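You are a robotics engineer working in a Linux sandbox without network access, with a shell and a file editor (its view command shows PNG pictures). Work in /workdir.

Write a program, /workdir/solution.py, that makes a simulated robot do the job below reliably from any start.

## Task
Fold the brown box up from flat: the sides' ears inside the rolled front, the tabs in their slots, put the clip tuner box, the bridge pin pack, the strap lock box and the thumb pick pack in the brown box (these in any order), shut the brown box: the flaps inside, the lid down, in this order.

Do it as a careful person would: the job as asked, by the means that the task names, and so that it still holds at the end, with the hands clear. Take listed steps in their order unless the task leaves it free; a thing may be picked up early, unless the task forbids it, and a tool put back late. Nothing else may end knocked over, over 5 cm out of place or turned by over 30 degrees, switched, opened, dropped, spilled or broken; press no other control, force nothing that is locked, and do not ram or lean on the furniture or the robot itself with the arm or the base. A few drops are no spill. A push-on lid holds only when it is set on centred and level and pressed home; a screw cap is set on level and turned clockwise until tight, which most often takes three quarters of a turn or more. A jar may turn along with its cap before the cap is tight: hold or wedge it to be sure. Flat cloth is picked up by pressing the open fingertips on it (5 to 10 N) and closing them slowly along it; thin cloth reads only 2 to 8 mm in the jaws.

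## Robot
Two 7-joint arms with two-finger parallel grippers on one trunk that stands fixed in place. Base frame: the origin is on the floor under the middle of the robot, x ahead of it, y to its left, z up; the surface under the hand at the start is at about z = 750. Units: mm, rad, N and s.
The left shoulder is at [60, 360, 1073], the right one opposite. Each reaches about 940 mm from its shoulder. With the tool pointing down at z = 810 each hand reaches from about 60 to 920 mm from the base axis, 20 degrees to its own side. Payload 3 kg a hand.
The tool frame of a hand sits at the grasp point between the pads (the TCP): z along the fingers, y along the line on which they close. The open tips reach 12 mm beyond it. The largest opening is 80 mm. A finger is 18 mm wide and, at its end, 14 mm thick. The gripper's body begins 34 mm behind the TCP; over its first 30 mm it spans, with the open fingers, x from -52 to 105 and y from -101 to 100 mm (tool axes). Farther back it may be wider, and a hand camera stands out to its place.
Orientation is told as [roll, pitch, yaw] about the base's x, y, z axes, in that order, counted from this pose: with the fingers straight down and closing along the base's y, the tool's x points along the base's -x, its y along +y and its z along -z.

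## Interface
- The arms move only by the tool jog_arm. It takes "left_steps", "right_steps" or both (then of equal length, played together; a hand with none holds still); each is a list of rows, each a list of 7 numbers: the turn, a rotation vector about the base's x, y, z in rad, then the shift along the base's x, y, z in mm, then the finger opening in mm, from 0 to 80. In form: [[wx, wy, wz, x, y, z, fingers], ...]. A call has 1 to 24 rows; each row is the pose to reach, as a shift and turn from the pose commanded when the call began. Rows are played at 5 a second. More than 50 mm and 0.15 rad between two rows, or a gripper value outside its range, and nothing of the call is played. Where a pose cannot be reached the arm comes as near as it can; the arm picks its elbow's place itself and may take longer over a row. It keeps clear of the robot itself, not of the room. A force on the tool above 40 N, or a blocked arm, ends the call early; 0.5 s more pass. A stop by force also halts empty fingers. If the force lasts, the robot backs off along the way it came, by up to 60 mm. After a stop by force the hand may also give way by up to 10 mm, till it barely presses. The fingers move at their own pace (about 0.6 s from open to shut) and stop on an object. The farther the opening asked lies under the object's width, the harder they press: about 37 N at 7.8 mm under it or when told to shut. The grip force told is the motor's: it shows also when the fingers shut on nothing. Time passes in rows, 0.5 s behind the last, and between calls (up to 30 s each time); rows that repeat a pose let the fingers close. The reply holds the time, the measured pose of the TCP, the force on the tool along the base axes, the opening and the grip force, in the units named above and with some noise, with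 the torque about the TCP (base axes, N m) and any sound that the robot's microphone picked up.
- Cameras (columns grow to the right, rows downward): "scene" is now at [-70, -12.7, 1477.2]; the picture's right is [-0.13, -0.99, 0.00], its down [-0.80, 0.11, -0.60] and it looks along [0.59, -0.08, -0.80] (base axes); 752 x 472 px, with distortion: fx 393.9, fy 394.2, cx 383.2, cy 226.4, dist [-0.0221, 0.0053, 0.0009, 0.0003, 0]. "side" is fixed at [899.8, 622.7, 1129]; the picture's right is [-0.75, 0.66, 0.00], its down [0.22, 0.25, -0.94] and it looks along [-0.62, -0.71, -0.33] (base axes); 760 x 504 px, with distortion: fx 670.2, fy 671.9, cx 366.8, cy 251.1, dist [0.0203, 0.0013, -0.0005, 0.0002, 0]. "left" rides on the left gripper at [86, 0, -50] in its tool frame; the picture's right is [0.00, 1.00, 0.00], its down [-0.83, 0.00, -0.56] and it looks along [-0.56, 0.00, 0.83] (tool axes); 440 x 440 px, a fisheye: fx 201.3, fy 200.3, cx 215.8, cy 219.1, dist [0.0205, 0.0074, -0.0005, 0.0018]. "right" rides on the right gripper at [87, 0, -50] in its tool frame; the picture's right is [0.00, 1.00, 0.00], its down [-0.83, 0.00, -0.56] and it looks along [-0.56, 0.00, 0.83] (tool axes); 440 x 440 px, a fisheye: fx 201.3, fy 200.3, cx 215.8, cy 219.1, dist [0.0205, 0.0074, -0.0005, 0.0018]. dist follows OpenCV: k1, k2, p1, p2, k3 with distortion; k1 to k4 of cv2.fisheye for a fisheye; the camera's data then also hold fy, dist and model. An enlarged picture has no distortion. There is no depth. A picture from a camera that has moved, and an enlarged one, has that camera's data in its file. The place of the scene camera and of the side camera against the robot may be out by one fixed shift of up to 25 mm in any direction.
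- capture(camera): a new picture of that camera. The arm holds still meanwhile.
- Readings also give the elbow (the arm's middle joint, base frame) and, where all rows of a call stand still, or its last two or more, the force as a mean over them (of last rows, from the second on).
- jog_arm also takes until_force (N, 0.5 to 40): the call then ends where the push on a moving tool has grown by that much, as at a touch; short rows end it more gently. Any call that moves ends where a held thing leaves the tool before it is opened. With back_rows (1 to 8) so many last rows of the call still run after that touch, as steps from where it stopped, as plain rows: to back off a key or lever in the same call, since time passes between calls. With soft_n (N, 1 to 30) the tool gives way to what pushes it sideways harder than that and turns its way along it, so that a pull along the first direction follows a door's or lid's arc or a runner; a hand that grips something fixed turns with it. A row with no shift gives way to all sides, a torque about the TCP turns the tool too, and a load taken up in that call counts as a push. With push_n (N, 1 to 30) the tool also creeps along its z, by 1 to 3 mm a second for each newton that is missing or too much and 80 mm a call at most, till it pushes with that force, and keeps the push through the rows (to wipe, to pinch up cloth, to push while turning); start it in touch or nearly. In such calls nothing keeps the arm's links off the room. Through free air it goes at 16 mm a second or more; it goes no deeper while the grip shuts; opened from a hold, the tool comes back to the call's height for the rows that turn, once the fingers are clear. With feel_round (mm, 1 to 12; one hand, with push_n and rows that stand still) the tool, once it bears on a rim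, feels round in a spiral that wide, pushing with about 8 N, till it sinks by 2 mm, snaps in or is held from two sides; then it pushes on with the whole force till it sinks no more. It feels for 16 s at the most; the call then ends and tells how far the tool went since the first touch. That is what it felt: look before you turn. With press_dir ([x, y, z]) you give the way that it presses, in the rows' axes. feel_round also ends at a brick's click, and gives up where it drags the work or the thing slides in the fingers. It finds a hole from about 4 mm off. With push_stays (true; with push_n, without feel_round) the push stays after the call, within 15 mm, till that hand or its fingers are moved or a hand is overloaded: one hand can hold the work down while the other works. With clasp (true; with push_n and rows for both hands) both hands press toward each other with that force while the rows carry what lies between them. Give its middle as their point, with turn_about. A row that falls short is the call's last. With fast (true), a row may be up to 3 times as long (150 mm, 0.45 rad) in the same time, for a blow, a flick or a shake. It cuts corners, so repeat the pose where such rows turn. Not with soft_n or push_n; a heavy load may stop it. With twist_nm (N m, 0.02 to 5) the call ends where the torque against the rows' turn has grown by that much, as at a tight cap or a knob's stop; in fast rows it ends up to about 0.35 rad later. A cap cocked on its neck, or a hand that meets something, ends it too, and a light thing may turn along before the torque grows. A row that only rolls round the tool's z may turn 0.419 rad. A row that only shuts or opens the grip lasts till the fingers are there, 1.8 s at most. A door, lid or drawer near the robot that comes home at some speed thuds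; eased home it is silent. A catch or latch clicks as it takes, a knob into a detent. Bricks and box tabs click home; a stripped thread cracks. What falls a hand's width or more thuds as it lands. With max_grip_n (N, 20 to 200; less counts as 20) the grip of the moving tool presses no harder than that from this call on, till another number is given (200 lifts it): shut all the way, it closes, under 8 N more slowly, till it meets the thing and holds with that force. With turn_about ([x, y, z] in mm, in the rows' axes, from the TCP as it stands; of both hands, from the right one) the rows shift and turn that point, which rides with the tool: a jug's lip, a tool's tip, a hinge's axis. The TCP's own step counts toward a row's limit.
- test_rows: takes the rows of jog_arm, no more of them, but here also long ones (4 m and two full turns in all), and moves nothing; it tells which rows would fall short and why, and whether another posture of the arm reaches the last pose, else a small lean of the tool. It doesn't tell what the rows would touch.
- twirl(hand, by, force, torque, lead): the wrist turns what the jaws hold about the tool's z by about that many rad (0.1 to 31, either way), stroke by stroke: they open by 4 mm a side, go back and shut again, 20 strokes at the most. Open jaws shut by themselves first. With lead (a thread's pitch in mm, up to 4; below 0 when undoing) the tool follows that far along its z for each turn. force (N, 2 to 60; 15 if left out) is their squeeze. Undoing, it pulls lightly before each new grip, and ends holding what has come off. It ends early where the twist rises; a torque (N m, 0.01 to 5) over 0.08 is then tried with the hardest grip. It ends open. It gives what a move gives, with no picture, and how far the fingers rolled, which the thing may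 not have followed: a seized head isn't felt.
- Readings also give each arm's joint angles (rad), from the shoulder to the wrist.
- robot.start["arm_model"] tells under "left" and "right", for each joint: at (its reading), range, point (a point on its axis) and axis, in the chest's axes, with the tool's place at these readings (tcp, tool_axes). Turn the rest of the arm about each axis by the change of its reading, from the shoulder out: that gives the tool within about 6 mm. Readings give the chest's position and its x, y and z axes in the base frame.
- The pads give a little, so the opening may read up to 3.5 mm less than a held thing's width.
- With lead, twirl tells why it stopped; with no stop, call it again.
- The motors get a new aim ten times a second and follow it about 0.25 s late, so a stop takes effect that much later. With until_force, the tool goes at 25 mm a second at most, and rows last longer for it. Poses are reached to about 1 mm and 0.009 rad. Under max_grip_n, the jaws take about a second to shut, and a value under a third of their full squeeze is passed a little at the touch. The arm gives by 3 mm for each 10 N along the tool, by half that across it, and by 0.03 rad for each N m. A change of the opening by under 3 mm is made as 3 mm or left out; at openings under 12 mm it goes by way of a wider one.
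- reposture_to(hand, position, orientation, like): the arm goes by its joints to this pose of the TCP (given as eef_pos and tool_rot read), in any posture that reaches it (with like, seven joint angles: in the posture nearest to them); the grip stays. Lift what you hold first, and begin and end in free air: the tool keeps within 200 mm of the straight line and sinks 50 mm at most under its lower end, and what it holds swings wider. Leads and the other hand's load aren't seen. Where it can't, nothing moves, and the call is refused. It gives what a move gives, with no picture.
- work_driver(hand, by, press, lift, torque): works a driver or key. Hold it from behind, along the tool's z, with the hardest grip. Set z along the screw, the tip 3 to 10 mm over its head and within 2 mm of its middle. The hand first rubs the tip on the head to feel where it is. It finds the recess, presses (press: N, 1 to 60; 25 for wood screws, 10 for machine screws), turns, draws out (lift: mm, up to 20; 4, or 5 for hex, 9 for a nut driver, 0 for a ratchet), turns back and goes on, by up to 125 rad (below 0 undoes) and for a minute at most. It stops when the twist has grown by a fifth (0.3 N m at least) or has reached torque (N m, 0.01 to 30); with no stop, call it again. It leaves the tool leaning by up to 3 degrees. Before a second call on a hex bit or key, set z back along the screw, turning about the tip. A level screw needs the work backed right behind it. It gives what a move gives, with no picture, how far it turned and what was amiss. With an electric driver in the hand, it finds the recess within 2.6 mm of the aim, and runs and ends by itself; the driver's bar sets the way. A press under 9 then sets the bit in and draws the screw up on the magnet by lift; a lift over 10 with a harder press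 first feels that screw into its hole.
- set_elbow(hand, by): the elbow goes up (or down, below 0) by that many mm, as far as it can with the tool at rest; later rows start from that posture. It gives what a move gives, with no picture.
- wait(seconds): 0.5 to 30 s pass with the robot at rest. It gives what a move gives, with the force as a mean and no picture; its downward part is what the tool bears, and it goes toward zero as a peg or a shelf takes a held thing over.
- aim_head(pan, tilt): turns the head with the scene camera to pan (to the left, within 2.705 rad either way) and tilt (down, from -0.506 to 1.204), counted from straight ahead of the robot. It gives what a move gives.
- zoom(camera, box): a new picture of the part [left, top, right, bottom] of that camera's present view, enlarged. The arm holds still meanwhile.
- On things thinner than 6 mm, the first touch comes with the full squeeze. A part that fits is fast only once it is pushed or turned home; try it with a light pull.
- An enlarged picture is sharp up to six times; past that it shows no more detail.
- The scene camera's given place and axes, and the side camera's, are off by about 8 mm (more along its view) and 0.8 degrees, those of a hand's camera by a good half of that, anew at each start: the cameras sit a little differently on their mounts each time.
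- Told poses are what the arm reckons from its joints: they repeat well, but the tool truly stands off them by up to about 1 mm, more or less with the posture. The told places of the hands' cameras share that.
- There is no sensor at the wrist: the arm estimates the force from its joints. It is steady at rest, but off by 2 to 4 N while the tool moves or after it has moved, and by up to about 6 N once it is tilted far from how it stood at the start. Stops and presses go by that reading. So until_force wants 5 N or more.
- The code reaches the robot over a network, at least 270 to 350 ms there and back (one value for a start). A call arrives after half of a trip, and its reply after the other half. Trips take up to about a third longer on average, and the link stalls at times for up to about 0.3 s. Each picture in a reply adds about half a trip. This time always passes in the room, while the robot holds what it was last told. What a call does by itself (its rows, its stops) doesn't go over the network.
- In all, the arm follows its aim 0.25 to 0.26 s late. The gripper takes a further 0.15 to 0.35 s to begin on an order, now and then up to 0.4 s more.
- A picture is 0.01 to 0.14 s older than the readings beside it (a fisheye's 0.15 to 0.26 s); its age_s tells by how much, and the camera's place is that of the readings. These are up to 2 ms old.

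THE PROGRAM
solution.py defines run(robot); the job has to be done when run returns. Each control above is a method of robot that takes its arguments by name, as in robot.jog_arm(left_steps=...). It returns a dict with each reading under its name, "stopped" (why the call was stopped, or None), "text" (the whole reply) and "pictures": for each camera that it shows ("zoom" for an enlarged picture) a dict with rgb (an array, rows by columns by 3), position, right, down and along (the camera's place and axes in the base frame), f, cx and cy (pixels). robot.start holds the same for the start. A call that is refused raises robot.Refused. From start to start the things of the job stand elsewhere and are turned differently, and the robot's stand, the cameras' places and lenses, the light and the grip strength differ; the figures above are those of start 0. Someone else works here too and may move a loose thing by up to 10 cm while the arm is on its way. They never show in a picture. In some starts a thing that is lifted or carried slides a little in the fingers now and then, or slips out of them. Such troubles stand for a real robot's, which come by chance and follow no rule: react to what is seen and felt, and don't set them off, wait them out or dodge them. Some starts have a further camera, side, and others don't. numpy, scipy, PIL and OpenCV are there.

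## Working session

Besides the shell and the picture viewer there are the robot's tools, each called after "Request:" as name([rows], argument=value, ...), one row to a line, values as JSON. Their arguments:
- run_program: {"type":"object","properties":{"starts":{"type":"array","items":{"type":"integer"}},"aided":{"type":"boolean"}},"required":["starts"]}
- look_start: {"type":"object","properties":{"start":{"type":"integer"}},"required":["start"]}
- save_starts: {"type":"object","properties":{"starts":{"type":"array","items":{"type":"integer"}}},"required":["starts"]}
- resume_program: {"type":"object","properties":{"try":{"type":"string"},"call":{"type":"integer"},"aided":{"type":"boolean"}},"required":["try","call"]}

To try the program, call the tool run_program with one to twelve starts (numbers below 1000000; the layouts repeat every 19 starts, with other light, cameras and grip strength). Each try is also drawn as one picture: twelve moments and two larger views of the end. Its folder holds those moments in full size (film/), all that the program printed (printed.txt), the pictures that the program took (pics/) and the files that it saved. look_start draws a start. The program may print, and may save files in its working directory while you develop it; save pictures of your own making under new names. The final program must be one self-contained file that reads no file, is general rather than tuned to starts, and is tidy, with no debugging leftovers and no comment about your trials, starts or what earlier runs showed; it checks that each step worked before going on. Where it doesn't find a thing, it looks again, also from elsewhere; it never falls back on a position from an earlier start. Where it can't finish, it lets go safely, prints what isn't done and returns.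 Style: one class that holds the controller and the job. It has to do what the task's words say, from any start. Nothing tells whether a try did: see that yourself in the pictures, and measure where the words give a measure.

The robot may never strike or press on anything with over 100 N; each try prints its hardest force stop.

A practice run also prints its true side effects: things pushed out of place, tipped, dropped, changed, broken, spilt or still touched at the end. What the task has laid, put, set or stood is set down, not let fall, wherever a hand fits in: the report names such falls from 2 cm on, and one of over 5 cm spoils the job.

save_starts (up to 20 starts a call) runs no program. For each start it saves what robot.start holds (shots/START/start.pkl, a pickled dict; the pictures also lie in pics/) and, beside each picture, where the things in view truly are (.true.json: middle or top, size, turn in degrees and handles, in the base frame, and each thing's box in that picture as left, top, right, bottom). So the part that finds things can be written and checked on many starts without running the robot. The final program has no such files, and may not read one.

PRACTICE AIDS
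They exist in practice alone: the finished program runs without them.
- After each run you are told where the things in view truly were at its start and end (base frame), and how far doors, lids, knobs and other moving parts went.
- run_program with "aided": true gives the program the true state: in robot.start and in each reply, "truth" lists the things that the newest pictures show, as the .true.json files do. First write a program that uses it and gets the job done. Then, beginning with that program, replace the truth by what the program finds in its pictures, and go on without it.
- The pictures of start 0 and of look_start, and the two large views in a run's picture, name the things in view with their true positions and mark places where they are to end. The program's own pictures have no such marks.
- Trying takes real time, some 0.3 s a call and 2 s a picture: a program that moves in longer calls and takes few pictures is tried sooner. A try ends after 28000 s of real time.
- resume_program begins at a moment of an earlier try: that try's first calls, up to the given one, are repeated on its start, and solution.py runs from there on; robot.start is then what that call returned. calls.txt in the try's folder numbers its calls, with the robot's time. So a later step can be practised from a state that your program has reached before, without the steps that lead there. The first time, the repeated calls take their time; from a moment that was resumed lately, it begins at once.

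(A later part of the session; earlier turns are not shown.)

```bash
cd /workdir/fin; cat see.py
```

```text
# ---------------------------------------------------------------- the model of the box

def border(outline, step):
    """Points along an outline, each with the direction of its edge and the panel's normal."""
    corners = np.array([(x, y, HALF) for x, y in outline])
    rows = []
    for a, b in zip(corners, np.roll(corners, -1, 0)):
        length = np.linalg.norm(b - a)
        count = max(1, round(length / step))
        rows += [(a + (b - a) * (i + .5) / count, (b - a) / length, UP) for i in range(count)]
    return np.array(rows)


def polygon(outline):
    """An outline with extra corners, so that it bends with a fisheye's picture."""
    corners = np.array([(x, y, HALF) for x, y in outline])
    return np.concatenate([np.linspace(a, b, 1 + int(np.linalg.norm(b - a) / 25), endpoint=False)
                           for a, b in zip(corners, np.roll(corners, -1, 0))])


BORDERS = {name: border(panel[3], 6) for name, panel in PANELS.items()}
POLYGONS = {name: polygon(panel[3]) for name, panel in PANELS.items()}


def panel_frames(box):
    """For each panel the turn and shift that take it from flat to its place in the base frame.

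    A box is a dict of x, y, yaw and the angles of the panels that are folded.
    """
    frames = {None: (rz(box['yaw']), vec(box['x'], box['y'], BENCH_Z))}
    for name, (parent, point, axis, _) in PANELS.items():
        turn = rot(np.radians(box.get(name, 0)) * vec(*axis, 0))
        axes, shift = frames[parent]
        point = vec(*point, HALF)
        frames[name] = axes @ turn, shift + axes @ (point - turn @ point)
    return frames


def box_borders(box):
    """Places, edge directions and normals of the border points of all panels."""
    frames = panel_frames(box)
    rows = np.concatenate([points @ frames[name][0].T + (frames[name][1], (0, 0, 0), (0, 0, 0))
                           for name, points in BORDERS.items()])
    return np.moveaxis(rows, 1, 0)


def box_polygons(box):
    frames = panel_frames(box)
    return [points @ frames[name][0].T + frames[name][1] for name, points in POLYGONS.items()]


def to_base(frame, points):
    return np.asarray(points, float) @ rz(frame['yaw']).T + (frame['x'], frame['y'], BENCH_Z)


def to_frame(frame, points):
    return (np.asarray(points, float) - (frame['x'], frame['y'], BENCH_Z)) @ rz(frame['yaw'])


def rectangle(x0, x1, y0, y1, z=0):
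    return vec((x0, y0, z), (x1, y0, z), (x1, y1, z), (x0, y1, z))


def good_corners(name, place, z=0):
    length, width, _ = GOODS[name][0]
    return to_base(place, rectangle(-length / 2, length / 2, -width / 2, width / 2, z))


# ---------------------------------------------------------------- pictures

def project(view, points):
    """Pixels at which a picture shows points of the base frame."""
    x, y, z = np.moveaxis((points - view['position']) @ view['axes'], -1, 0)
    if view.get('model') == 'fisheye':
        r = np.hypot(x, y) + 1e-9
        t = np.arctan2(r, z)
        k = t * np.polyval([*view['dist'][::-1], 1], t * t) / r
        u, v = x * k, y * k
    else:
        u, v = x / np.maximum(z, 1), y / np.maximum(z, 1)
        if view.get('model') == 'radial':
            k1, k2, p1, p2, k3 = view['dist']
            r2 = np.minimum(u * u + v * v, 4)
            k = 1 + r2 * (k1 + r2 * (k2 + r2 * k3))
            u, v = (u * k + 2 * p1 * u * v + p2 * (r2 + 2 * u * u),
                    v * k + p1 * (r2 + 2 * v * v) + 2 * p2 * u * v)
    return np.stack([view['cx'] + view['f'] * u, view['cy'] + view.get('fy', view['f']) * v], -1)


def sample(image, pixels):
    values = cv2.remap(image, pixels.reshape(len(pixels), -1, 2).astype(np.float32), None, cv2.INTER_LINEAR)
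    return values.reshape(pixels.shape[:-1] + image.shape[2:])


def paint(shape, polygons):
    mask = np.zeros(shape[:2], np.uint8)
    for corners in polygons:
        cv2.fillPoly(mask, [np.clip(corners * 16, -1e5, 1e5).round().astype(np.int32)], 1, shift=4)
    return mask.astype(np.float32)


def chroma(rgb):
    """Log ratios red/green and green/blue, which shade leaves nearly unchanged."""
    logs = np.log(rgb + 3)
    return logs[..., :2] - logs[..., 1:]


def likeness(colours, colour, limit=.25):
    return np.clip(1.2 * (1 - np.linalg.norm(colours - colour, axis=-1) / limit), 0, 1).astype(np.float32)


def commonest(colours, guess, radius):
    """The middle of the cluster of colours next to the guess."""
    for limit in (radius, radius * .7, radius * .5):
        near = colours[np.linalg.norm(colours - guess, axis=1) < limit]
        if len(near) > 100:
            guess = np.median(near, 0)
    return vec(*guess)


def make_view(camera, picture, card=None):
    """A picture with its camera, and maps of where it shows board, bench or something else."""
    view = {key: picture[key] for key in ('f', 'fy', 'cx', 'cy', 'model', 'dist') if key in picture}
    rgb = cv2.GaussianBlur(picture['rgb'].astype(np.float32), (0, 0), .7)
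    rows, columns = np.indices(rgb.shape[:2])
    seen = np.ones(rgb.shape[:2], bool)
    if camera in HANDS:
        seen = ((np.hypot(columns - view['cx'], rows - view['cy']) < .475 * len(rgb))
                & (rows < view['cy'] + .65 * view['f']))
    colours, lit = chroma(rgb), seen & (rgb.max(2) > 30)
    some = colours[::2, ::2][lit[::2, ::2]]
    if card is None:
        card = commonest(some, commonest(some, WOOD, .2) + CARD_FROM_WOOD, .09)
    wood = card - CARD_FROM_WOOD
    share = np.clip((colours - card) @ (wood - card) / np.sum((wood - card) ** 2), 0, 1.2)
    other = np.clip(np.linalg.norm(colours - card - share[..., None] * (wood - card), axis=-1) / .12 - .7, 0, 1)
    view.update(camera=camera, position=vec(*picture['position']), rgb=rgb, colour=card,
                axes=np.array([picture['right'], picture['down'], picture['along']], float).T,
                card=likeness(colours, card) * lit, wood=((1 - other) * (share > .5) * lit).astype(np.float32),
                other=(other * seen).astype(np.float32), seen=seen.astype(np.float32))
    return view


def corrected(view, error):
    """The view with its camera shifted and turned in its own axes."""
    return {**view, 'position': view['position'] + view['axes'] @ error[:3],
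            'axes': view['axes'] @ rot(np.radians(error[3:]))}


def grid(frame, xs, ys, z=0):
    """Points of a level plane in the base frame; rows go along the frame's y, columns along its x."""
    x, y = np.meshgrid(xs, ys)
    return to_base(frame, np.stack([x, y, np.full(x.shape, z)], -1))


def box_mask(view, box):
    return paint(view['seen'].shape, [project(view, points) for points in box_polygons(box)])


def search_box(views, box, reach, turn, step=5):
    """The place, within reach and turn of the given one, at which the box covers most board."""
    ticks = np.arange(-reach - 380, reach + 381, step)
    ground = grid(box, ticks, ticks)
    best = -np.inf, box
    maps = [sample(np.where(view['card'] > .5, view['card'], -view['wood'] - view['other'] / 4),
                   project(view, ground)) for view in views]
    for yaw in np.arange(-turn, turn + 1, 3):
        score = 0
        for view, board in zip(views, maps):
            shadows = [points + (points - view['position']) * ((points[:, 2:] - BENCH_Z) / (view['position'][2] - points[:, 2:]))
                       for points in box_polygons({**box, 'yaw': box['yaw'] + yaw})]
            size = 2 * (380 // step) + 1
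            shape = paint((size, size), [to_frame(box, points)[:, :2] / step + size // 2 for points in shadows])
            score = score + cv2.matchTemplate(board, 2 * shape - cv2.dilate(shape, np.ones((7, 7))), cv2.TM_CCORR)
        _, top, _, (column, row) = cv2.minMaxLoc(score)
        if top > best[0]:
            x, y, _ = to_base(box, (column * step - reach, row * step - reach, 0))
            best = top, {**box, 'x': x, 'y': y, 'yaw': box['yaw'] + yaw}
    return best[1]


def likeliest(views, box, changes):
    """The box with that change by which it covers most board and least bench; earlier ones go first."""
    maps = [view['card'] - view['wood'] for view in views]
    scores = [sum(np.sum(box_mask(view, {**box, **change}) * board) for view, board in zip(views, maps)) - 3 * i
              for i, change in enumerate(changes)]
    return {**box, **changes[np.argmax(scores)]}


def match_edges(view, box, reach):
    """Pairs the box's outline with edges between board and bench within reach mm of it."""
    place, along, normal = box_borders(box)
    mask, pixels = box_mask(view, box), project(view, place)
    tangent = project(view, place + along) - pixels
    across = tangent[:, ::-1] * (1, -1) / (np.linalg.norm(tangent, axis=1, keepdims=True) + 1e-9)
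    ahead, behind = sample(mask, pixels + 2.5 * across), sample(mask, pixels - 2.5 * across)
    across *= np.where(ahead < behind, 1, -1)[:, None]
    face = HALF * np.sign(np.sum((project(view, place + normal) - pixels) * across, 1, keepdims=True))
    pixels = project(view, place + face * normal)
    span = np.clip(reach * view['f'] / np.linalg.norm(place - view['position'], axis=1), 1.5, 25)[:, None]
    steps = np.arange(-np.ceil(span.max()) - 3, np.ceil(span.max()) + 3.1, .5)
    lines = pixels[:, None] + steps[:, None] * across[:, None]
    drop = cv2.filter2D(sample(view['card'], lines), -1, vec(.5, 1, 1, 1, .5, 0, -.5, -1, -1, -1, -.5)[None] / 4)
    best = np.argmax(drop * (1 - .3 * np.abs(steps) / span) * (np.abs(steps) <= span), 1)
    low, peak, high = (drop[np.arange(len(best)), np.clip(best + k, 0, len(steps) - 1)] for k in (-1, 0, 1))
    offset = steps[best] + np.clip(.25 * (high - low) / np.maximum(2 * peak - low - high, 1e-3), -.5, .5)
    edges = pixels + offset[:, None] * across
    outline = (np.minimum(ahead, behind) < .05) & (np.maximum(ahead, behind) > .9)
    plain = np.minimum(*[sample(view['card'] + view['wood'], pixels + k * across) for k in (3, -3)]) > .6
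    found = np.flatnonzero(outline & (peak > .3) & (sample(view['wood'], edges + 3 * across) > .6))
    return found, face[found], edges[found], across[found], np.sum(outline & plain)


def fit_box(views, box, names, cameras=(), reaches=(14, 9, 6, 4, 3, 3)):
    """Fits the named values of the box, and corrections of the named cameras, to the views.

    Gives the box, the corrections and the share of the visible outline that agrees.
    """
    def unpack(values):
        errors = dict(zip(cameras, values[len(names):].reshape(-1, 6)))
        return ({**box, **dict(zip(names, values))}, errors,
                [corrected(view, errors.get(view['camera'], np.zeros(6))) for view in views])

    def misses(values):
        guess, _, seen = unpack(values)
        place, _, normal = box_borders(guess)
        return np.concatenate([np.sum((project(view, place[i] + face * normal[i]) - edges) * across, 1)
                               for view, (i, face, edges, across, _) in zip(seen, matches)])

    start = values = np.concatenate([[box.get(name, 0) for name in names], np.zeros(6 * len(cameras))])
    prior = np.concatenate([np.full(len(names), 15), *[CAMERA_ERROR[name] for name in cameras]]) ** -2.
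    for reach in reaches:
        guess, _, seen = unpack(values)
        matches = [match_edges(view, guess, reach) for view in seen]
        miss, step = misses(values), np.zeros(len(values))
        slopes = np.array([misses(values + unit / 10) - miss for unit in np.eye(len(values))]).T * 10
        for scale in (reach / 2, reach / 3, reach / 4, reach / 4):
            weighted = slopes.T / (2 + 2 * ((miss + slopes @ step) / scale) ** 2) ** 2
            step = -np.linalg.solve(weighted @ slopes + np.diag(prior), weighted @ miss + prior * (values - start))
        values = values + step
    agreeing = np.sum(np.abs(miss + slopes @ step) < 1.5)
    return *unpack(values)[:2], agreeing / max(60, sum(match[4] for match in matches))


def find_edge(views, box):
    """The bench's front edge: a frame on it, beside the box, with x pointing into the bench."""
    def scan(frame, yaws, xs):
        found = []
        for yaw in yaws:
            turned = {**frame, 'yaw': frame['yaw'] + yaw}
            points, rise = grid(turned, xs, np.arange(-280, 600, 8)), 0
            for view in views:
                pixels = project(view, points)
                wood, known = sample(view['wood'], pixels), sample(view['seen'] - view['card'], pixels) > .5
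                gap = round(3 / (xs[1] - xs[0])) + 1
                rise = rise + np.sum((wood[:, gap:] - wood[:, :-gap]) * known[:, gap:] * known[:, :-gap], 0)
            rise = np.convolve(rise, (1, 1, 1), 'same')
            x, y, _ = to_base(turned, ((xs[rise.argmax()] + xs[rise.argmax() + gap]) / 2, 0, 0))
            found.append((rise.max(), {**turned, 'x': x, 'y': y}))
        return max(found, key=lambda pair: pair[0])

    _, edge = scan(box, np.arange(-45, 46), np.arange(-400, 40, 4))
    return scan(edge, np.arange(-1.5, 1.6, .25), np.arange(-14, 15))


def find_good(view, name, around, reach, step=2.5, turns=range(0, 180, 6)):
    """The best match for one of the goods lying within reach of a point: its score and its place."""
    (length, width, height), colour = GOODS[name][:2]
    frame, half = {'x': around[0], 'y': around[1], 'yaw': 0}, round(62 / step)
    ticks = np.arange(-half - round(reach / step), half + round(reach / step) + 1) * step
    pixels = project(view, grid(frame, ticks, ticks, height))
    other, seen, rgb = (sample(view[key], pixels) for key in ('other', 'seen', 'rgb'))
    mean = cv2.blur(rgb, (round(30 / step) | 1,) * 2)
    off = np.linalg.norm(chroma(mean) - view['colour'] - WHITE_FROM_CARD - colour, axis=-1)
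    doubt = (np.maximum(off - .12, 0) * 3 + (mean.max(2) < 45))[half:-half, half:-half]
    sight = view['position'] - to_base(frame, (0, 0, 0))
    foot = np.clip(sight[:2] * height / sight[2], -18, 18)
    best = -np.inf, None
    for yaw in turns:
        top = (good_corners(name, {'x': 0, 'y': 0, 'yaw': yaw})[:, :2]).astype(np.float32)
        hull = cv2.convexHull(np.vstack([top, top + foot.astype(np.float32)]))[:, 0]
        shape = cv2.resize(paint((8 * half + 4,) * 2, [hull * 4 / step + 4 * half + 1.5]), None, fx=.25, fy=.25,
                           interpolation=cv2.INTER_AREA)
        ring = cv2.dilate(shape, np.ones((2 * round(7 / step) + 1,) * 2)) - shape
        rim = shape - cv2.erode(shape, np.ones((2 * round(7 / step) + 1,) * 2))
        kernel = (rim / rim.sum() + shape / shape.sum()) / 2 - ring / ring.sum()
        _, score, _, (column, row) = cv2.minMaxLoc(cv2.matchTemplate(other + (1 - seen) / 2, kernel, cv2.TM_CCORR) - doubt)
        if score > best[0]:
            best = score, {'x': around[0] + ticks[half + column], 'y': around[1] + ticks[half + row], 'yaw': yaw}
    if step > 1:
        return find_good(view, name, (best[1]['x'], best[1]['y']), 14, 1, best[1]['yaw'] + np.arange(-12, 13, 1.5))
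    return best
```

```bash
cd /workdir/fin; sed -n 1,330p job.py
```

```text
# ---------------------------------------------------------------- the robot and its job

class BoxPacker:
    """Moves both arms, keeps track of the box and the goods, and does the job step by step."""

    def __init__(self, robot):
        self.robot, self.reading = robot, robot.start
        self.aims = {hand: (*self.measured(hand), self.width(hand)) for hand in HANDS}
        self.errors = {hand: np.zeros(6) for hand in HANDS}
        self.box = self.edge = self.work = None
        self.card, self.goods, self.views = {}, {}, []
        self.clicks = 0

    # ------------------------------------------------------------ moving

    def measured(self, hand):
        turn = Rotation.from_euler('xyz', self.reading[hand + '_tool_rot']).as_matrix()
        return vec(*self.reading[hand + '_eef_pos']), turn @ DOWN

    def width(self, hand):
        return self.reading[hand + '_width']

    def height(self, hand):
        """Of the fingertips over the bench, with the fingers pointing down."""
        return self.reading[hand + '_eef_pos'][2] - BENCH_Z - 12

    def sync(self, hands):
        for hand in hands:
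            self.aims[hand] = *self.measured(hand), self.aims[hand][2]

    def play(self, rows, **options):
        """Plays a list of poses of the base frame for each hand, up to a touch if one is asked for."""
        count = max(map(len, rows.values()))
        while count:
            steps = {}
            for hand, poses in rows.items():
                poses = rows[hand] = poses + poses[-1:] * (count - len(poses))
                place, axes, _ = self.aims[hand]
                steps[hand + '_steps'] = [vec(*rotvec(a @ axes.T), *(p - place), w).tolist() for p, a, w in poses[:24]]
            self.reading = self.robot.jog_arm(**steps, **options)
            self.clicks += (self.reading.get('heard') or '').count('click')
            stop, short = self.reading['stopped'] or '', 'out of reach' in self.reading['text']
            played = min(count, int(stop.split('row ')[1].split()[0]) if 'row ' in stop else 24)
            self.aims.update({hand: poses[played - 1] for hand, poses in rows.items()})
            if stop or short:
                miss = max(np.linalg.norm(self.aims[hand][0] - self.measured(hand)[0]) for hand in rows)
                self.sync(rows)
                if 'until_force' in options and not short and 'left the tool' not in stop:
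                    return
                if stop and 'left the tool' not in stop or short and miss > 12:
                    raise RuntimeError(stop or 'out of reach')
            rows = {hand: poses[played:] or poses[-1:] for hand, poses in rows.items()}
            count -= played

    def rows(self, hand, poses, step, turn):
        """Even rows from a hand's aim through poses of the base frame."""
        rows = [self.aims[hand]]
        for place, axes, opening in poses:
            start, first, _ = rows[-1]
            twist = rotvec(axes @ first.T)
            count = int(np.ceil(max(np.linalg.norm(place - start) / step, np.linalg.norm(twist) / turn, 1e-9)))
            rows += [(start + (place - start) * k, rot(twist * k) @ first, opening)
                     for k in np.arange(1, count + 1) / count]
        return rows[1:]

    def move(self, paths, step=40, frame=None, **options):
        """Moves the hands through poses of the box frame, by at most step mm a row."""
        self.play({hand: self.rows(hand, [in_base(frame or self.box, pose) for pose in poses], step, .14)
                   for hand, poses in paths.items()}, **options)

    def travel(self, paths, frame=None):
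        """Moves the hands quickly through free air, turning each wrist the way that it can go."""
        rows = {hand: [] for hand in paths}
        for hand, poses in paths.items():
            start, (yaw, lean) = self.aims[hand][0], yaw_and_lean(hand, self.aims[hand][1])
            for pose in poses:
                place, axes, opening = in_base(frame or self.box, pose)
                last_yaw, last_lean = yaw_and_lean(hand, axes)
                turn = np.radians(abs(last_yaw - yaw)) + np.linalg.norm(last_lean - lean)
                count = int(np.ceil(max(np.linalg.norm(place - start) / 80, turn / .38, 1e-9)))
                rows[hand] += [(start + (place - start) * k,
                                rot(lean + (last_lean - lean) * k) @ tool(yaw + (last_yaw - yaw) * k), opening)
                               for k in np.arange(1, count + 1) / count]
                if len(poses) > 1:
                    rows[hand].append(rows[hand][-1])
                start, yaw, lean = place, last_yaw, last_lean
        self.play(rows, fast=True)
        self.sync(paths)

    def aim(self, hand):
        return in_frame(self.box, self.aims[hand])

    def enter(self, left, right):
        """Takes both hands from home to poses over the box, the left one last."""
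        self.travel({LEFT: [waypoint(LEFT, left)], RIGHT: [waypoint(RIGHT, right), right]})
        self.travel({LEFT: [left]})

    def go_home(self):
        """Takes both hands up and to their ends of the box, the left one first."""
        frame = {**self.box, 'yaw': self.edge['yaw']}
        homes = {**HOME, LEFT: shifted(HOME[LEFT], y=-2 * max(0, reach_to(LEFT, frame, 40, 390) - 730))}
        poses = {hand: in_frame(frame, self.aims[hand]) for hand in HANDS}
        above = {hand: shifted(pose, z=max(0, 100 - pose[0][2])) for hand, pose in poses.items()}
        away = [hand for hand in HANDS if np.linalg.norm(poses[hand][0] - homes[hand][0]) > 25]
        if away:
            self.travel({hand: [above[hand]] + [waypoint(hand, above[hand])] * (hand == LEFT) for hand in away}, frame)
            self.travel({hand: [waypoint(hand, above[hand])] * (hand == RIGHT) + [homes[hand]] for hand in away}, frame)
        for hand in away:
            if abs(self.reading[hand + '_joint angles'][0] - POSTURE[hand][0]) > .9:
                self.reading = self.robot.reposture_to(hand=hand, position=self.reading[hand + '_eef_pos'],
                                                       orientation=self.reading[hand + '_tool_rot'], like=POSTURE[hand])
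                self.sync([hand])

    def let_go(self):
        """Sets down what is held, opens the fingers and draws both hands back along them."""
        self.sync(HANDS)
        for hand in HANDS:
            if self.reading[hand + '_grasp_force'] > 5 and self.width(hand) > 1.5:
                self.move({hand: [shifted(self.aim(hand), z=min(0, 6 - self.height(hand)))]}, 5, until_force=6)
                self.move({hand: [opened(self.aim(hand), min(80, self.width(hand) + 12))] * 3})
        self.move({hand: [shifted(self.aim(hand), *(-45 * self.aim(hand)[1][:, 2]))] for hand in HANDS}, 15)

    # ------------------------------------------------------------ looking

    def view(self, hand):
        picture = self.robot.capture(camera=hand)['pictures'][hand]
        return corrected(make_view(hand, picture, self.card.get(hand)), self.errors[hand])

    def survey(self):
        """Finds the blank, the bench's edge and the goods, and calibrates the hand cameras."""
        for head in (None, (0, .9), (.45, .85), (-.45, .85)):
            if head:
                self.robot.aim_head(pan=head[0], tilt=head[1])
            scene = make_view('scene', self.robot.capture(camera='scene')['pictures']['scene'])
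            box = search_box([scene], {'x': 500, 'y': -50, 'yaw': 0}, 350, 66)
            frame = frame_at(box, 0, 70, -np.clip(box['yaw'], -30, 30))
            self.travel({LEFT: [(vec(20, 210, 290), tool(), 80)], RIGHT: [(vec(20, -210, 290), tool(), 80)]}, frame)
            views = [self.view(hand) for hand in HANDS]
            self.box, _, agreement = fit_box(views, search_box(views, box, 120, 30), ['x', 'y', 'yaw'], HANDS)
            rise, self.edge = find_edge(views, self.box)
            if agreement < .6 or rise < 30:
                continue
            self.go_home()
            views += [self.view(hand) for hand in HANDS]
            self.box, errors, agreement = fit_box(views, self.box, ['x', 'y', 'yaw'], HANDS, (20, 12, 8, 5, 3, 3))
            if agreement > .75:
                break
        else:
            raise RuntimeError('the flat box was not found')
        self.errors, self.card = errors, {view['camera']: view['colour'] for view in views}
        self.views = [corrected(view, errors[view['camera']]) for view in views]
        self.edge = find_edge(self.views[:2], self.box)[1]
        self.work = work_place(self.box, self.edge)
        for name in GOODS:
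            self.spot(name, self.views)

    def look(self, expected):
        """Measures the box's place and the angles of the panels that a step should have folded."""
        self.views = [self.view(hand) for hand in HANDS]
        for reach in (0, 130, 300):
            box = {**self.box, **expected}
            if reach:
                box = search_box(self.views, box, reach, 30)
            box = fit_box(self.views, box, ['x', 'y', 'yaw'], reaches=(20, 12, 8, 5))[0]
            box = likeliest(self.views, box, [{name: k * angle for name, angle in expected.items()} for k in arc(1, 0, .1)])
            for name, angle in expected.items():
                angles = sorted(arc(angle, min(0, self.box.get(name, 0)), 6), key=lambda a: abs(a - box[name]))
                box = likeliest(self.views, box, [{name: a} for a in angles])
            box, _, agreement = fit_box(self.views, box, ['x', 'y', 'yaw', *expected], reaches=(8, 5, 3, 3))
            if agreement > .6:
                self.box = box
                return
        raise RuntimeError('the box was not found')

    def spot(self, name, views, around=None, reach=300):
        """Notes where one of the goods lies, if a view shows it near a point or below its camera."""
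        found = [find_good(view, name, view['position'] if around is None else around, reach) for view in views]
        score, good = max(found, key=lambda pair: pair[0])
        if score > .52:
            self.goods[name] = good
        return score > .52

    def find(self, name):
        """Looks for one of the goods from one place after another."""
        self.go_home()
        if self.spot(name, [self.view(hand) for hand in HANDS]):
            return
        for hand, y in ((RIGHT, -40), (LEFT, 240), (RIGHT, -330), (LEFT, 520)):
            self.travel({hand: [(vec(70, y, 230), tool(), 80)]})
            found = self.spot(name, [self.view(hand)])
            self.go_home()
            if found:
                return
        raise RuntimeError(f'the {name} was not found')

    # ------------------------------------------------------------ doing and checking

    def achieve(self, what, done, step, expected=None, attempts=3):
        """Repeats a step until the cameras show that it is done."""
        for _ in range(attempts):
            if done():
                return
            try:
                step()
                self.go_home()
                self.look(expected or {})
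            except (RuntimeError, self.robot.Refused) as trouble:
                print(f'Trouble while trying to {what}: {trouble}')
                self.let_go()
                self.go_home()
                self.look(expected or {})
        if not done():
            raise RuntimeError(f'could not {what}')

    def crease(self, step, expected, share=.6):
        """Repeats a step until its panels stay folded by a share of the expected angles."""
        def cleared_step():
            self.clear_way()
            step()

        self.achieve('fold the ' + ' and '.join(expected),
                     lambda: all(self.box.get(name, 0) > share * angle for name, angle in expected.items()),
                     cleared_step, expected)

    def run(self):
        jobs = [('folding the box up', self.fold_up), ('packing the goods', self.pack), ('shutting the box', self.shut)]
        try:
            while jobs:
                jobs[0][1]()
                jobs.pop(0)
        except (RuntimeError, self.robot.Refused) as trouble:
            print(f'Not done: {", ".join(name for name, _ in jobs)} ({trouble}).')
            if self.box:
                with suppress(RuntimeError, self.robot.Refused):
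                    self.let_go()
                    self.go_home()

    def fold_up(self):
        """Creases each panel far enough to stay, rolls the front over the ears and latches it."""
        self.survey()
        self.achieve("bring the blank to the bench's edge", self.overhangs, self.push_to_edge, attempts=6)
        self.crease(self.hook_near_side, {'near side': 44})
        self.achieve('push the blank back', lambda: place_in(self.box, self.work)[0] < 10, self.push_back)
        self.crease(partial(self.tilt, 1, SIDE_X, 30, 80, 14, 50, 60), {'far side': 16}, .45)
        self.crease(partial(self.fold, 1, 'side', 55, 0, 95), {'far side': 50})
        self.crease(partial(self.tilt, 1, WING_X, 240, 60, 5, 60, 72), {'far wing': 18}, .45)
        self.crease(partial(self.tilt, -1, WING_X, 240, 60, 5, 58, 72), {'near wing': 18}, .45)
        self.crease(partial(self.fold_pair, 'wing', 240, 20), {'near wing': 88, 'far wing': 88}, .8)
        self.crease(partial(self.fold_pair, 'side', 15, 40), {'near side': 82, 'far side': 82}, .8)
        self.crease(partial(self.fold_ears, -1), {'near front ear': 84, 'far front ear': 84}, .4)
        self.crease(self.tilt_over_front, {'front': 18}, .45)
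        self.achieve('roll the front in', lambda: self.clicks and self.box['front'] > 75, self.roll_front,
                     dict.fromkeys(('front', 'top', 'inner', 'near side', 'far side'), 90), 4)
        self.crease(partial(self.fold_ears, 1), {'near back ear': 85, 'far back ear': 85}, .4)
        self.crease(self.fold_flap, {'flap': 62})

    def pack(self):
        for _ in range(8):
            for name in GOODS:
                if name not in self.goods:
                    self.find(name)
            loose = [name for name in GOODS if not self.packed(name)]
            if not loose:
                return
            name = max(loose, key=partial(finger_room, self.goods))
            self.achieve(f'pack the {name}', partial(self.packed, name), partial(self.put_in, name), attempts=5)
        raise RuntimeError('the goods do not stay in the box')

    def shut(self):
        self.achieve('raise the lid', lambda: self.lid_angle() > 12, self.raise_lid, {'back': 12, 'lid': 13})
        self.achieve('shut the lid', lambda: self.lid_angle() > 172, self.close_lid, {'back': 89, 'lid': 92, 'flap': 88})

    # ------------------------------------------------------------ placing the blank

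    def overhangs(self):
        x, y, yaw = place_in(self.edge, self.box)
        return -9 < x - HOOKING_X < 6 and abs(yaw) < 2.5 and abs(y - place_in(self.edge, self.work)[1]) < 25

    def way(self):
        """The places that the blank has yet to pass through."""
        if self.box.get('near side', 0) > 25:
            return [self.box, self.work]
        hooking = frame_at(self.edge, HOOKING_X, place_in(self.edge, self.work)[1])
        return slide_plan(self.box, self.edge)[0] + [hooking, self.work]

    def skim(self, fingers):
        """Lowers fingertips beside the blank to feel the bench; gives heights just clear of it."""
        self.travel({hand: [finger(60)] for hand, finger in fingers.items()})
        self.move({hand: [finger(z) for z in (15, 4, -2.5, -2.5)] for hand, finger in fingers.items()}, 25)
        if any(self.height(hand) > 2.2 for hand in fingers):
            raise RuntimeError('a finger came down on something')
        return {hand: self.height(hand) + 1 if self.height(hand) > -1.8 else 1.4 for hand in fingers}

    def push_to_edge(self):
        self.clear_way()
        x, y, yaw = place_in(self.edge, self.box)
        shift = place_in(self.edge, self.work)[1] - y
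        if abs(shift) > 20 and abs(x - HOOKING_X) < 15 and abs(yaw) < 4:
            self.push_along(shift)
        else:
            self.push_sideways()

    def push_sideways(self):
        """Slides and turns the blank with a fingertip at each of its ends."""
        def finger(hand, gap, z):
            x, y, out = (80.8, -160 - gap, FRONT) if hand == RIGHT else (71.3, 336, BACK)
            return tips(sides[hand] * (x + gap), y, out, 0, 0, z)

        frames, sides = slide_plan(self.box, self.edge)
        z = self.skim({hand: partial(finger, hand, 8) for hand in HANDS})
        self.move({hand: [finger(hand, 8, z[hand] + 1), finger(hand, 8, z[hand])] for hand in HANDS})
        paths = {hand: [in_base(frame, finger(hand, 0, z[hand])) for frame in frames] for hand in HANDS}
        count = 1 + int(max(np.linalg.norm(path[1][0] - path[2][0]) for path in paths.values()) / 10)
        self.play({hand: self.rows(hand, path[:1], 6, 1) + [
            (a[0] + (b[0] - a[0]) * k, b[1], 0) for a, b in zip(path, path[1:]) for k in np.arange(1, count + 1) / count]
            for hand, path in paths.items()})
        self.box.update(frames[-1])
        self.move({hand: [finger(hand, 6, z[hand] + 3), finger(hand, 6, 60)] for hand in HANDS}, 30)

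    def push_along(self, shift):
        """Slides the blank lengthwise with two fingertips on its end."""
        hand, end, out = (RIGHT, -209.3, FRONT) if shift > 0 else (LEFT, 364.8, BACK)
        start = partial(tips, 0, end - 8 * np.sign(shift), out, 0, 60)
        z = self.skim({hand: start})[hand]
        last = tips(0, end + shift, out, 0, 60, z)
        self.move({hand: [start(z + 1), start(z), last, shifted(last, y=-6 * np.sign(shift), z=3)]}, 10)
        self.box.update(frame_at(self.box, 0, shift))
```

```bash
cd /workdir/fin; sed -n 330,650p job.py
```

```text
    def push_back(self):
        """Pushes the blank away from the edge by its raised near side."""
        self.clear_way()
        side = partial(against, (-SIDE_X, 70, HALF), NEAR, self.box['near side'], SIDE_D, 25, 80, 14)
        shift = place_in(self.box, self.work)[0]
        self.travel({RIGHT: [waypoint(RIGHT, side(-12)), shifted(side(-12), z=50)]})
        self.move({RIGHT: [side(-12)]}, 25)
        self.move({RIGHT: [side(0), shifted(side(0), shift), shifted(side(0), shift - 26)]}, 12)
        self.box.update(frame_at(self.box, shift, 0))

    # ------------------------------------------------------------ folding

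    def hook_near_side(self):
        """Folds the overhanging near side up from below while the left hand pins the floor."""
        def hook(angle, bite=3.5):
            return against((-SIDE_X, y, HALF), NEAR, angle, SIDE_D, 25, 0, bite=bite, floor=-50)

        y = np.clip(-80 - self.box['y'], -60, 60)
        pin = partial(tips, 10, min(y + 30, 50), FAR, 16, 80)
        self.enter(pin(45), shifted(hook(0, -10), z=60))
        self.move({LEFT: pressing(pin), RIGHT: [shifted(hook(0, -10), z=25), hook(0, -10)]}, 25)
        self.move({RIGHT: [hook(0, -3), hook(0, 1)] + [hook(angle) for angle in (4, *arc(13, 88), 88)]}, 28)
        self.move({RIGHT: [hook(angle, 0) for angle in (75, 60, 45)] + [hook(38, -14)]})

    def tilt(self, g, hinge_x, pin_y, opening, lean, top, y):
        """Starts a crease: pins a far (g = 1) or near panel and tilts the blank up by its other side."""
        def hook(angle, bite=2, give=10):
            c, s = cos_sin(angle)
            hinge = g * (hinge_x - (SIDE_X + hinge_x) * c), y, HALF + (SIDE_X + hinge_x) * s
            return against(hinge, out, side + angle + give, SIDE_D, 25 + .35 * angle, 0, 40, bite, flip=g < 0)

        out, side = (NEAR, self.box['near side']) if g > 0 else (FAR, self.box['far side'])
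        pin = partial(tips, g * (hinge_x + 13), pin_y, 180 - out, lean, opening)
        self.enter(pin(70), shifted(hook(0, -28, 0), z=60))
        self.move({LEFT: pressing(pin), RIGHT: [shifted(hook(0, -26, 0), z=10), hook(0, -10, 0)]}, 25)
        self.move({RIGHT: [hook(0, 0, 6), hook(0, 3, 22), hook(3, 3, 18)]
                   + [hook(angle) for angle in (*arc(8, top, 8), top)]}, 30)
        self.move({RIGHT: [hook(angle, 0, 3) for angle in arc(top - 10, 15, 10)] + [hook(10, -15, 0), hook(0, -26, 0)]}, 45)
        self.move({LEFT: [pin(17)]}, 6)

    def fold(self, g, kind, y, opening, top, from_home=True):
        """Folds the far (g = 1) or near side or wing to an angle while the other hand pins the blank."""
        def hook(angle, bite=3.5):
            lean = np.interp(angle, (70, 125), (14, 20) if g > 0 else (18, 21))
            return against((g * hinge_x, y + g * stagger, HALF), out, angle, depth, lean, opening,
                           np.interp(angle, (100, 150), (12, 7)), bite)

        hand, other, out, name = (LEFT, RIGHT, FAR, 'far ' + kind) if g > 0 else (RIGHT, LEFT, NEAR, 'near ' + kind)
        hinge_x, depth, spread, clear = (SIDE_X, SIDE_D, 80, 70) if kind == 'side' else (WING_X, WING_D, 60, 62)
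        stagger, hold = (23, 6) if top > 120 else (0, 1)
        pin_x = -12 if g > 0 else 22 if kind == 'side' else 26
        pin = partial(tips, pin_x, y - g * stagger, 180 - out, 17 + g, spread)
        first, rest = self.box[name], .52 * top - 4
        hover = {hand: shifted(hook(first, -14), z=clear - 7), other: pin(clear)}
        if from_home:
            self.enter(**hover)
        else:
            self.travel({key: [pose] for key, pose in hover.items()})
        self.move({other: pressing(pin), hand: [shifted(hook(first, -14), z=10), hook(first, -12)]}, 25)
        self.move({hand: [hook(first, -3), hook(first, 1)] + [hook(angle) for angle in arc(first + 6, top)]
                   + [hook(top)] * hold}, 28)
        self.move({hand: [hook(angle, 0) for angle in arc(top - 14, rest, 17)] + [hook(rest - 4, -12)]})
        free = hook(rest - 4, -14)
        self.move({hand: [shifted(free, z=max(10, clear + 14 - free[0][2]))], other: [pin(clear)]})
        if kind == 'side' and top > 120:
            self.box.update({ear: -28 for ear, panel in PANELS.items() if panel[0] == name})

    def fold_pair(self, kind, y, opening):
        """Overfolds both sides or both wings, so that they spring back to upright."""
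        todo = [g for g, name in ((-1, 'near '), (1, 'far ')) if self.box[name + kind] < 74]
        for g in todo:
            self.fold(g, kind, y, opening, 158, g == todo[0])

    def fold_ears(self, f):
        """Overfolds the front (f = -1) or back ears inward while the other hand holds the box."""
        def finger(g, angle, up=0, gap=0):
            c, s = cos_sin(angle)
            x, y = (vec(g * SIDE_X, f * EAR_Y) + 42 * vec(-g * s, f * c)
                    + (HALF + gap + 15.3 * abs(c) + 8.5 * abs(s)) * vec(g * c, f * s))
            return tips(x, y, out, lean, 0, z + up)

        hand, out, lean, z = (RIGHT, FRONT, 14, 18) if f < 0 else (LEFT, BACK, 22, 23)
        pin = partial(tips, 0, 120, FAR, 0, 80)
        if f < 0:
            self.travel({RIGHT: [finger(1, -45, 70, 8)], LEFT: [pin(120), pin(62)]})
            self.move({LEFT: pressing(pin), RIGHT: [finger(1, -45, 20, 8), finger(1, -45, 0, 8)]}, 25)
        else:
            self.grip(RIGHT, FRONT_GRIP, 34, {LEFT: [finger(1, -45, 45, 8)]})
        for g in (1, -1):
            self.move({hand: [finger(g, -45, 45, 8)] * (g < 0) + [finger(g, -45, 0, 8)]
                       + [finger(g, angle) for angle in [*arc(-45, 160, 20)] + [160] * 5 + [135, 110, 90]]
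                       + [finger(g, 80, 10, 3), finger(g, 80, 45, 3)]}, 32)
        if f > 0:
            self.release(RIGHT, 30)

    def grip(self, hand, pose, opening, others):
        """Takes hold of a wall from above, while the other hand travels."""
        self.travel({hand: [opened(shifted(pose, z=50), opening)], **others})
        self.move({hand: [opened(pose, opening)]}, 25)
        self.move({hand: [pose] * 2})
        if not 1.2 < self.width(hand) < 14:
            raise RuntimeError('the wall is not between the fingers')

    def release(self, hand, opening):
        free = opened(self.aim(hand), opening)
        self.move({hand: [free, free, shifted(free, z=50)]})

    def tilt_over_front(self):
        """Starts the front's crease: pins the front and tilts the blank up by a wing."""
        def lifted(angle):
            return hinged(hinged(wing, BACK_Y, min(1, angle / 20)), FRONT_Y, angle)

        wing, pin = (vec(WING_X, 270, 27), facing(BACK, 24), 0), partial(tips, 0, -122, FRONT, 20, 40)
        self.grip(LEFT, wing, 30, {RIGHT: [pin(60)]})
        self.move({RIGHT: pressing(pin)}, 25)
        self.move({LEFT: [lifted(angle) for angle in [3, *arc(8, 49, 6)] + [49] * 12 + [*arc(43, 17, 6)]]}, 48)
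        self.move({RIGHT: [pin(z) for z in (3, 30, 70)], LEFT: [lifted(angle) for angle in (17, 17, 12, 7, 2, 0)]})
        self.release(LEFT, 30)

    def roll_front(self):
        """Folds the front up over the ears, rolls it inward and presses its tabs into their slots."""
        def outer(angle, bite=4):
            return against((0, FRONT_Y, HALF), FRONT, angle, 105.3, np.interp(angle, (50, 90), (25, 20)), 0, bite=bite)

        def upper(angle, bite=3):
            return against((0, -88.5, 51.3), FRONT, angle, 52, np.interp(angle, (110, 170), (20, 10)), 0,
                           np.interp(angle, (140, 190), (13, 8)), bite)

        def astride(y, z, lean):
            return at((0, y, z), tool(0, lean, FRONT), (0, -22, 12), 44)

        side, first = (vec(69.5, 45, 37), facing(BACK, 20), 0), self.box['front']
        if self.box.get('top', 0) < 25:
            self.grip(LEFT, side, 44, {RIGHT: [shifted(outer(first, -14), z=30)]})
            self.move({RIGHT: [outer(first, bite) for bite in (-14, -3, 1)] + [outer(angle) for angle in arc(first + 5, 92, 9)]
                       + [upper(angle) for angle in [*arc(110, 200)] + [200] * 6]}, 28)
            self.move({RIGHT: [upper(angle, 0) for angle in (170, 140, 115)] + [outer(85, 0), outer(70, 0), outer(60, -10),
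                                                                                 shifted(outer(60, -10), y=-25, z=20)]})
            self.travel({RIGHT: [astride(-195, 95, 20)]})
        else:
            self.grip(LEFT, side, 44, {RIGHT: [astride(-195, 95, 20)]})
        self.move({RIGHT: [astride(*pose) for pose in ((-195, 50, 25), (-150, 55, 25), (-115, 48, 25), (-102, 41, 25),
                                                       (-94, 35, 23), (-93.5, 31, 14), (-93.5, 28, 7))]}, 22)
        free = opened(side, 30)
        self.move({LEFT: [free, free, shifted(free, z=45), shifted(free, y=90, z=80)]})
        self.latch()

    def latch(self):
        """Squeezes the rolled front flat and presses on it until the tabs click."""
        def fingers(z, opening):
            return vec(0, -71.5, z + 12), tool(), opening

        self.move({RIGHT: [fingers(29, 44), fingers(29, 27), fingers(29, 27), fingers(12, 27)]}, 8)
        self.box.update(frame_at(self.box, 0, 16.8))
        self.clicks = 0
        for _ in range(3):
            for _ in range(5):
                self.move({RIGHT: [fingers(12, 0)] * 3})
                if self.width(RIGHT) < 10.5:
                    break
                self.move({RIGHT: [fingers(12, min(80, self.width(RIGHT) + 6))] * 2})
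            self.move({RIGHT: [fingers(z, 0) for z in (6, 6, 9)] + [fingers(z, 15) for z in (9, 9, 3, 0, 0, 12)]}, 3)
            if self.clicks > 1:
                break
        self.release(RIGHT, 24)

    def fold_flap(self):
        """Pitches the box until the left hand can take the flat flap, then overfolds the flap."""
        def pitched(pose, angle):
            return shifted(hinged(pose, -93, angle, 0), z=.6 * angle)

        ready, shares = pitched(flap_grip(50, 50), 30), np.arange(1, 9) / 8
        self.grip(RIGHT, FRONT_GRIP, 34, {LEFT: [(vec(0, 330, 330), tool(0, 30, BACK), 50), ready]})
        self.move({RIGHT: [pitched(FRONT_GRIP, angle) for angle in arc(0, 30, 7)]})
        self.move({LEFT: [pitched(flap_grip(50), 30)]}, 25)
        self.move({LEFT: [pitched(flap_grip(), 30)] * 2})
        self.move({RIGHT: [pitched(FRONT_GRIP, 30 - 30 * k) for k in shares],
                   LEFT: [pitched(on_flap(flap_grip(), 70 * k, 8 * k), 30 - 30 * k) for k in shares]}, 48)
        free = opened(FRONT_GRIP, 30)
        self.move({RIGHT: [free, free, shifted(free, z=70), shifted(free, y=-80, z=100)]})
        self.move({LEFT: [on_flap(flap_grip(), angle, 8) for angle in [*arc(70, 120, 7)] + [120] * 10 + [*arc(120, 62, 7)]]
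                   + [on_flap(flap_grip(20, back), 62, 8) for back in (0, 0, 60)]})

    # ------------------------------------------------------------ the goods

    def packed(self, name):
        if name not in self.goods:
            return False
        x, y, _ = to_frame(self.box, good_corners(name, self.goods[name])).T
        return abs(x).max() < 63 and -78 < y.min() and y.max() < 85

    def pick(self, name):
        """Looks at one of the goods from close by and takes it up; gives the hand and the place."""
        for _ in range(3):
            if name not in self.goods:
                self.find(name)
            hand, yaw = (RIGHT, 45) if place_in(self.box, self.goods[name])[1] < 80 else (LEFT, -45)
            frame = grip_frame(name, self.goods.pop(name), self.edge['yaw'] + yaw)
            self.travel({hand: [over_good(61, 80)]}, frame)
            if self.spot(name, [self.view(hand)], (frame['x'], frame['y']), 130):
                if np.hypot(*place_in(frame, self.goods[name])[:2]) < 25:
                    break
                self.go_home()
        else:
            raise RuntimeError(f'the {name} does not lie where it was seen')
        frame, across = grip_frame(name, self.goods.pop(name), frame['yaw']), GOODS[name][2]
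        self.move({hand: [over_good(26, across + 14)] * 2}, frame=frame)
        if not self.lower(hand, frame, 0, across + 14, 4):
            raise RuntimeError('a finger came down on something')
        self.move({hand: [over_good(0, 0)] * 3}, frame=frame)
        if abs(self.width(hand) - across + 1) > 5:
            raise RuntimeError(f'the {name} is not between the fingers')
        self.move({hand: [over_good(61, 0)]}, frame=frame)
        return hand, frame

    def lower(self, hand, frame, z, opening, slack):
        """Goes down over a frame until a touch; tells whether the hand came within slack of height z."""
        for _ in range(2):
            self.move({hand: [over_good(z, opening)]}, 5, frame, until_force=8)
            if self.height(hand) < over_good(z, 0)[0][2] - 12 + slack:
                return True
        return False

    def carry(self, name, target, floor=0):
        """Sets one of the goods down at a frame, or back where it was if something is in the way."""
        hand, origin = self.pick(name)
        for frame, z in ((target, floor), (origin, 0)):
            self.travel({hand: [over_good(61, 0)]}, frame)
            if self.width(hand) < 20:
                raise RuntimeError(f'the {name} slipped out')
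            if self.lower(hand, frame, z - 3, 0, 12):
                break
            self.move({hand: [over_good(61, 0)]}, frame=frame)
        else:
            raise RuntimeError(f'the {name} cannot be set down')
        self.release(hand, GOODS[name][2] + 6)
        return hand

    def put_in(self, name):
        """Sets one of the goods into its place in the box, then looks into the box."""
        hand = self.carry(name, frame_at(self.box, *GOODS[name][3]), 2 * HALF)
        self.travel({hand: [(vec(60, 0, 150), tool(), 80)]})
        view = self.view(hand)
        for inside in [name] + [other for other in GOODS if self.packed(other)]:
            self.goods.pop(inside, None)
            self.spot(inside, [view], (self.box['x'], self.box['y']), 80)

    def clear_way(self):
        """Sets aside the goods that lie where the blank or the fingers have to go."""
        for _ in range(6):
            for name in GOODS:
                self.spot(name, self.views)
            way = self.way()
            blocking = [name for name, good in self.goods.items() if covered(way, good_corners(name, good))]
            if not blocking:
                return
            name = max(blocking, key=partial(finger_room, self.goods))
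            self.carry(name, self.free_spot(self.goods[name], way))
            self.go_home()
            self.look({})

    def free_spot(self, good, way):
        """The patch of bare bench, off the blank's way and within reach, that is nearest to one of the goods."""
        spots = [frame_at(self.edge, x, y) for x in range(50, 300, 15) for y in range(-600, 750, 15)]
        for spot in sorted(spots, key=lambda spot: np.hypot(*place_in(good, spot)[:2])):
            patch = grid(spot, np.arange(-40, 41, 4), np.arange(-52, 53, 4))
            hand = RIGHT if place_in(self.box, good)[1] < 80 else LEFT
            if (250 < reach_to(hand, spot) < 760 and not covered(way, patch[:, 1:-1][2:-2])
                    and max(sample(view['wood'], project(view, patch)).mean() for view in self.views) > .97):
                return spot
        raise RuntimeError('there is no free room on the bench')

    # ------------------------------------------------------------ the lid

    def lid_angle(self):
        return self.box.get('back', 0) + self.box.get('lid', 0)

    def raise_lid(self):
        """Swings the lid up by its flap, far enough for it to stay off the bench."""
        def held(lid, opening=0, back=0):
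            return on_flap(flap_grip(opening, back + 4), 72 - .55 * lid, lid)

        self.grip(RIGHT, SIDE_GRIP, 30, {LEFT: [held(0, 30, 50)]})
        self.move({LEFT: [held(0, 30)]}, 20)
        self.move({LEFT: [held(0)] * 2})
        self.move({LEFT: [held(lid) for lid in [*arc(6, 60, 6)] + [60] * 4 + [*arc(54, 24, 6)]]
                   + [held(24, 24, back) for back in (0, 0, 60)]})
        self.release(RIGHT, 30)

    def close_lid(self):
        """Swings the lid over with the left hand and presses it down while the right tucks the flap in."""
        def behind(angle, bite=2):
            return against(on_lid(angle, 0), BACK, angle, FLAP_Y - LID_Y, 25, 0, np.interp(angle, (60, 110), (18, 35)), bite)

        def on_top(angle, lean, distance=71):
            out = HALF + max(0, 15.3 * cos_sin(180 - angle - lean)[1])
            return at(on_lid(angle, distance, out), tool(0, lean, BACK), (0, -40, 12), 80)

        def in_front(y, z, lean):
            return at((0, y, z), facing(FRONT, lean), (-8.8, 0, 12), 0)

        first, free = min(self.lid_angle(), 110), opened(SIDE_GRIP, 30)
        self.grip(RIGHT, SIDE_GRIP, 30, {LEFT: [shifted(behind(first, -25), z=70)]})
        self.move({LEFT: [behind(first, -25)] + [behind(angle) for angle in arc(first, 120, 9)]})
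        self.travel({LEFT: [opened(on_top(118, 30, 125), 0)]})
        self.move({LEFT: [on_top(118, 30, 125)] * 2})
        self.move({LEFT: [on_top(120, 33, 100), on_top(126, 33, 78), on_top(135, 33)]}, 20)
        self.move({RIGHT: [free, free, shifted(free, y=-45, z=45), in_front(-125, 72, 10)]}, 35)
        self.move({LEFT: [on_top(147, 30), on_top(158, 25)]}, 10)
        self.move({RIGHT: [in_front(-100, 66, 12), in_front(-88, 60, 15), in_front(-77, 57, 17)]}, 8)
        self.move({LEFT: [on_top(165, 24), on_top(170, 24)]}, 5)
        self.move({RIGHT: [in_front(-100, 62, 17), in_front(-140, 110, 17)]}, 25)
        self.move({LEFT: [on_top(175, 14), on_top(180, 6), on_top(181.5, 4), on_top(181.5, 4)]}, 4)
        self.move({LEFT: [shifted(on_top(180, 4), z=z) for z in (5, 80)]}, 25)


def run(robot):
    BoxPacker(robot).run()
```

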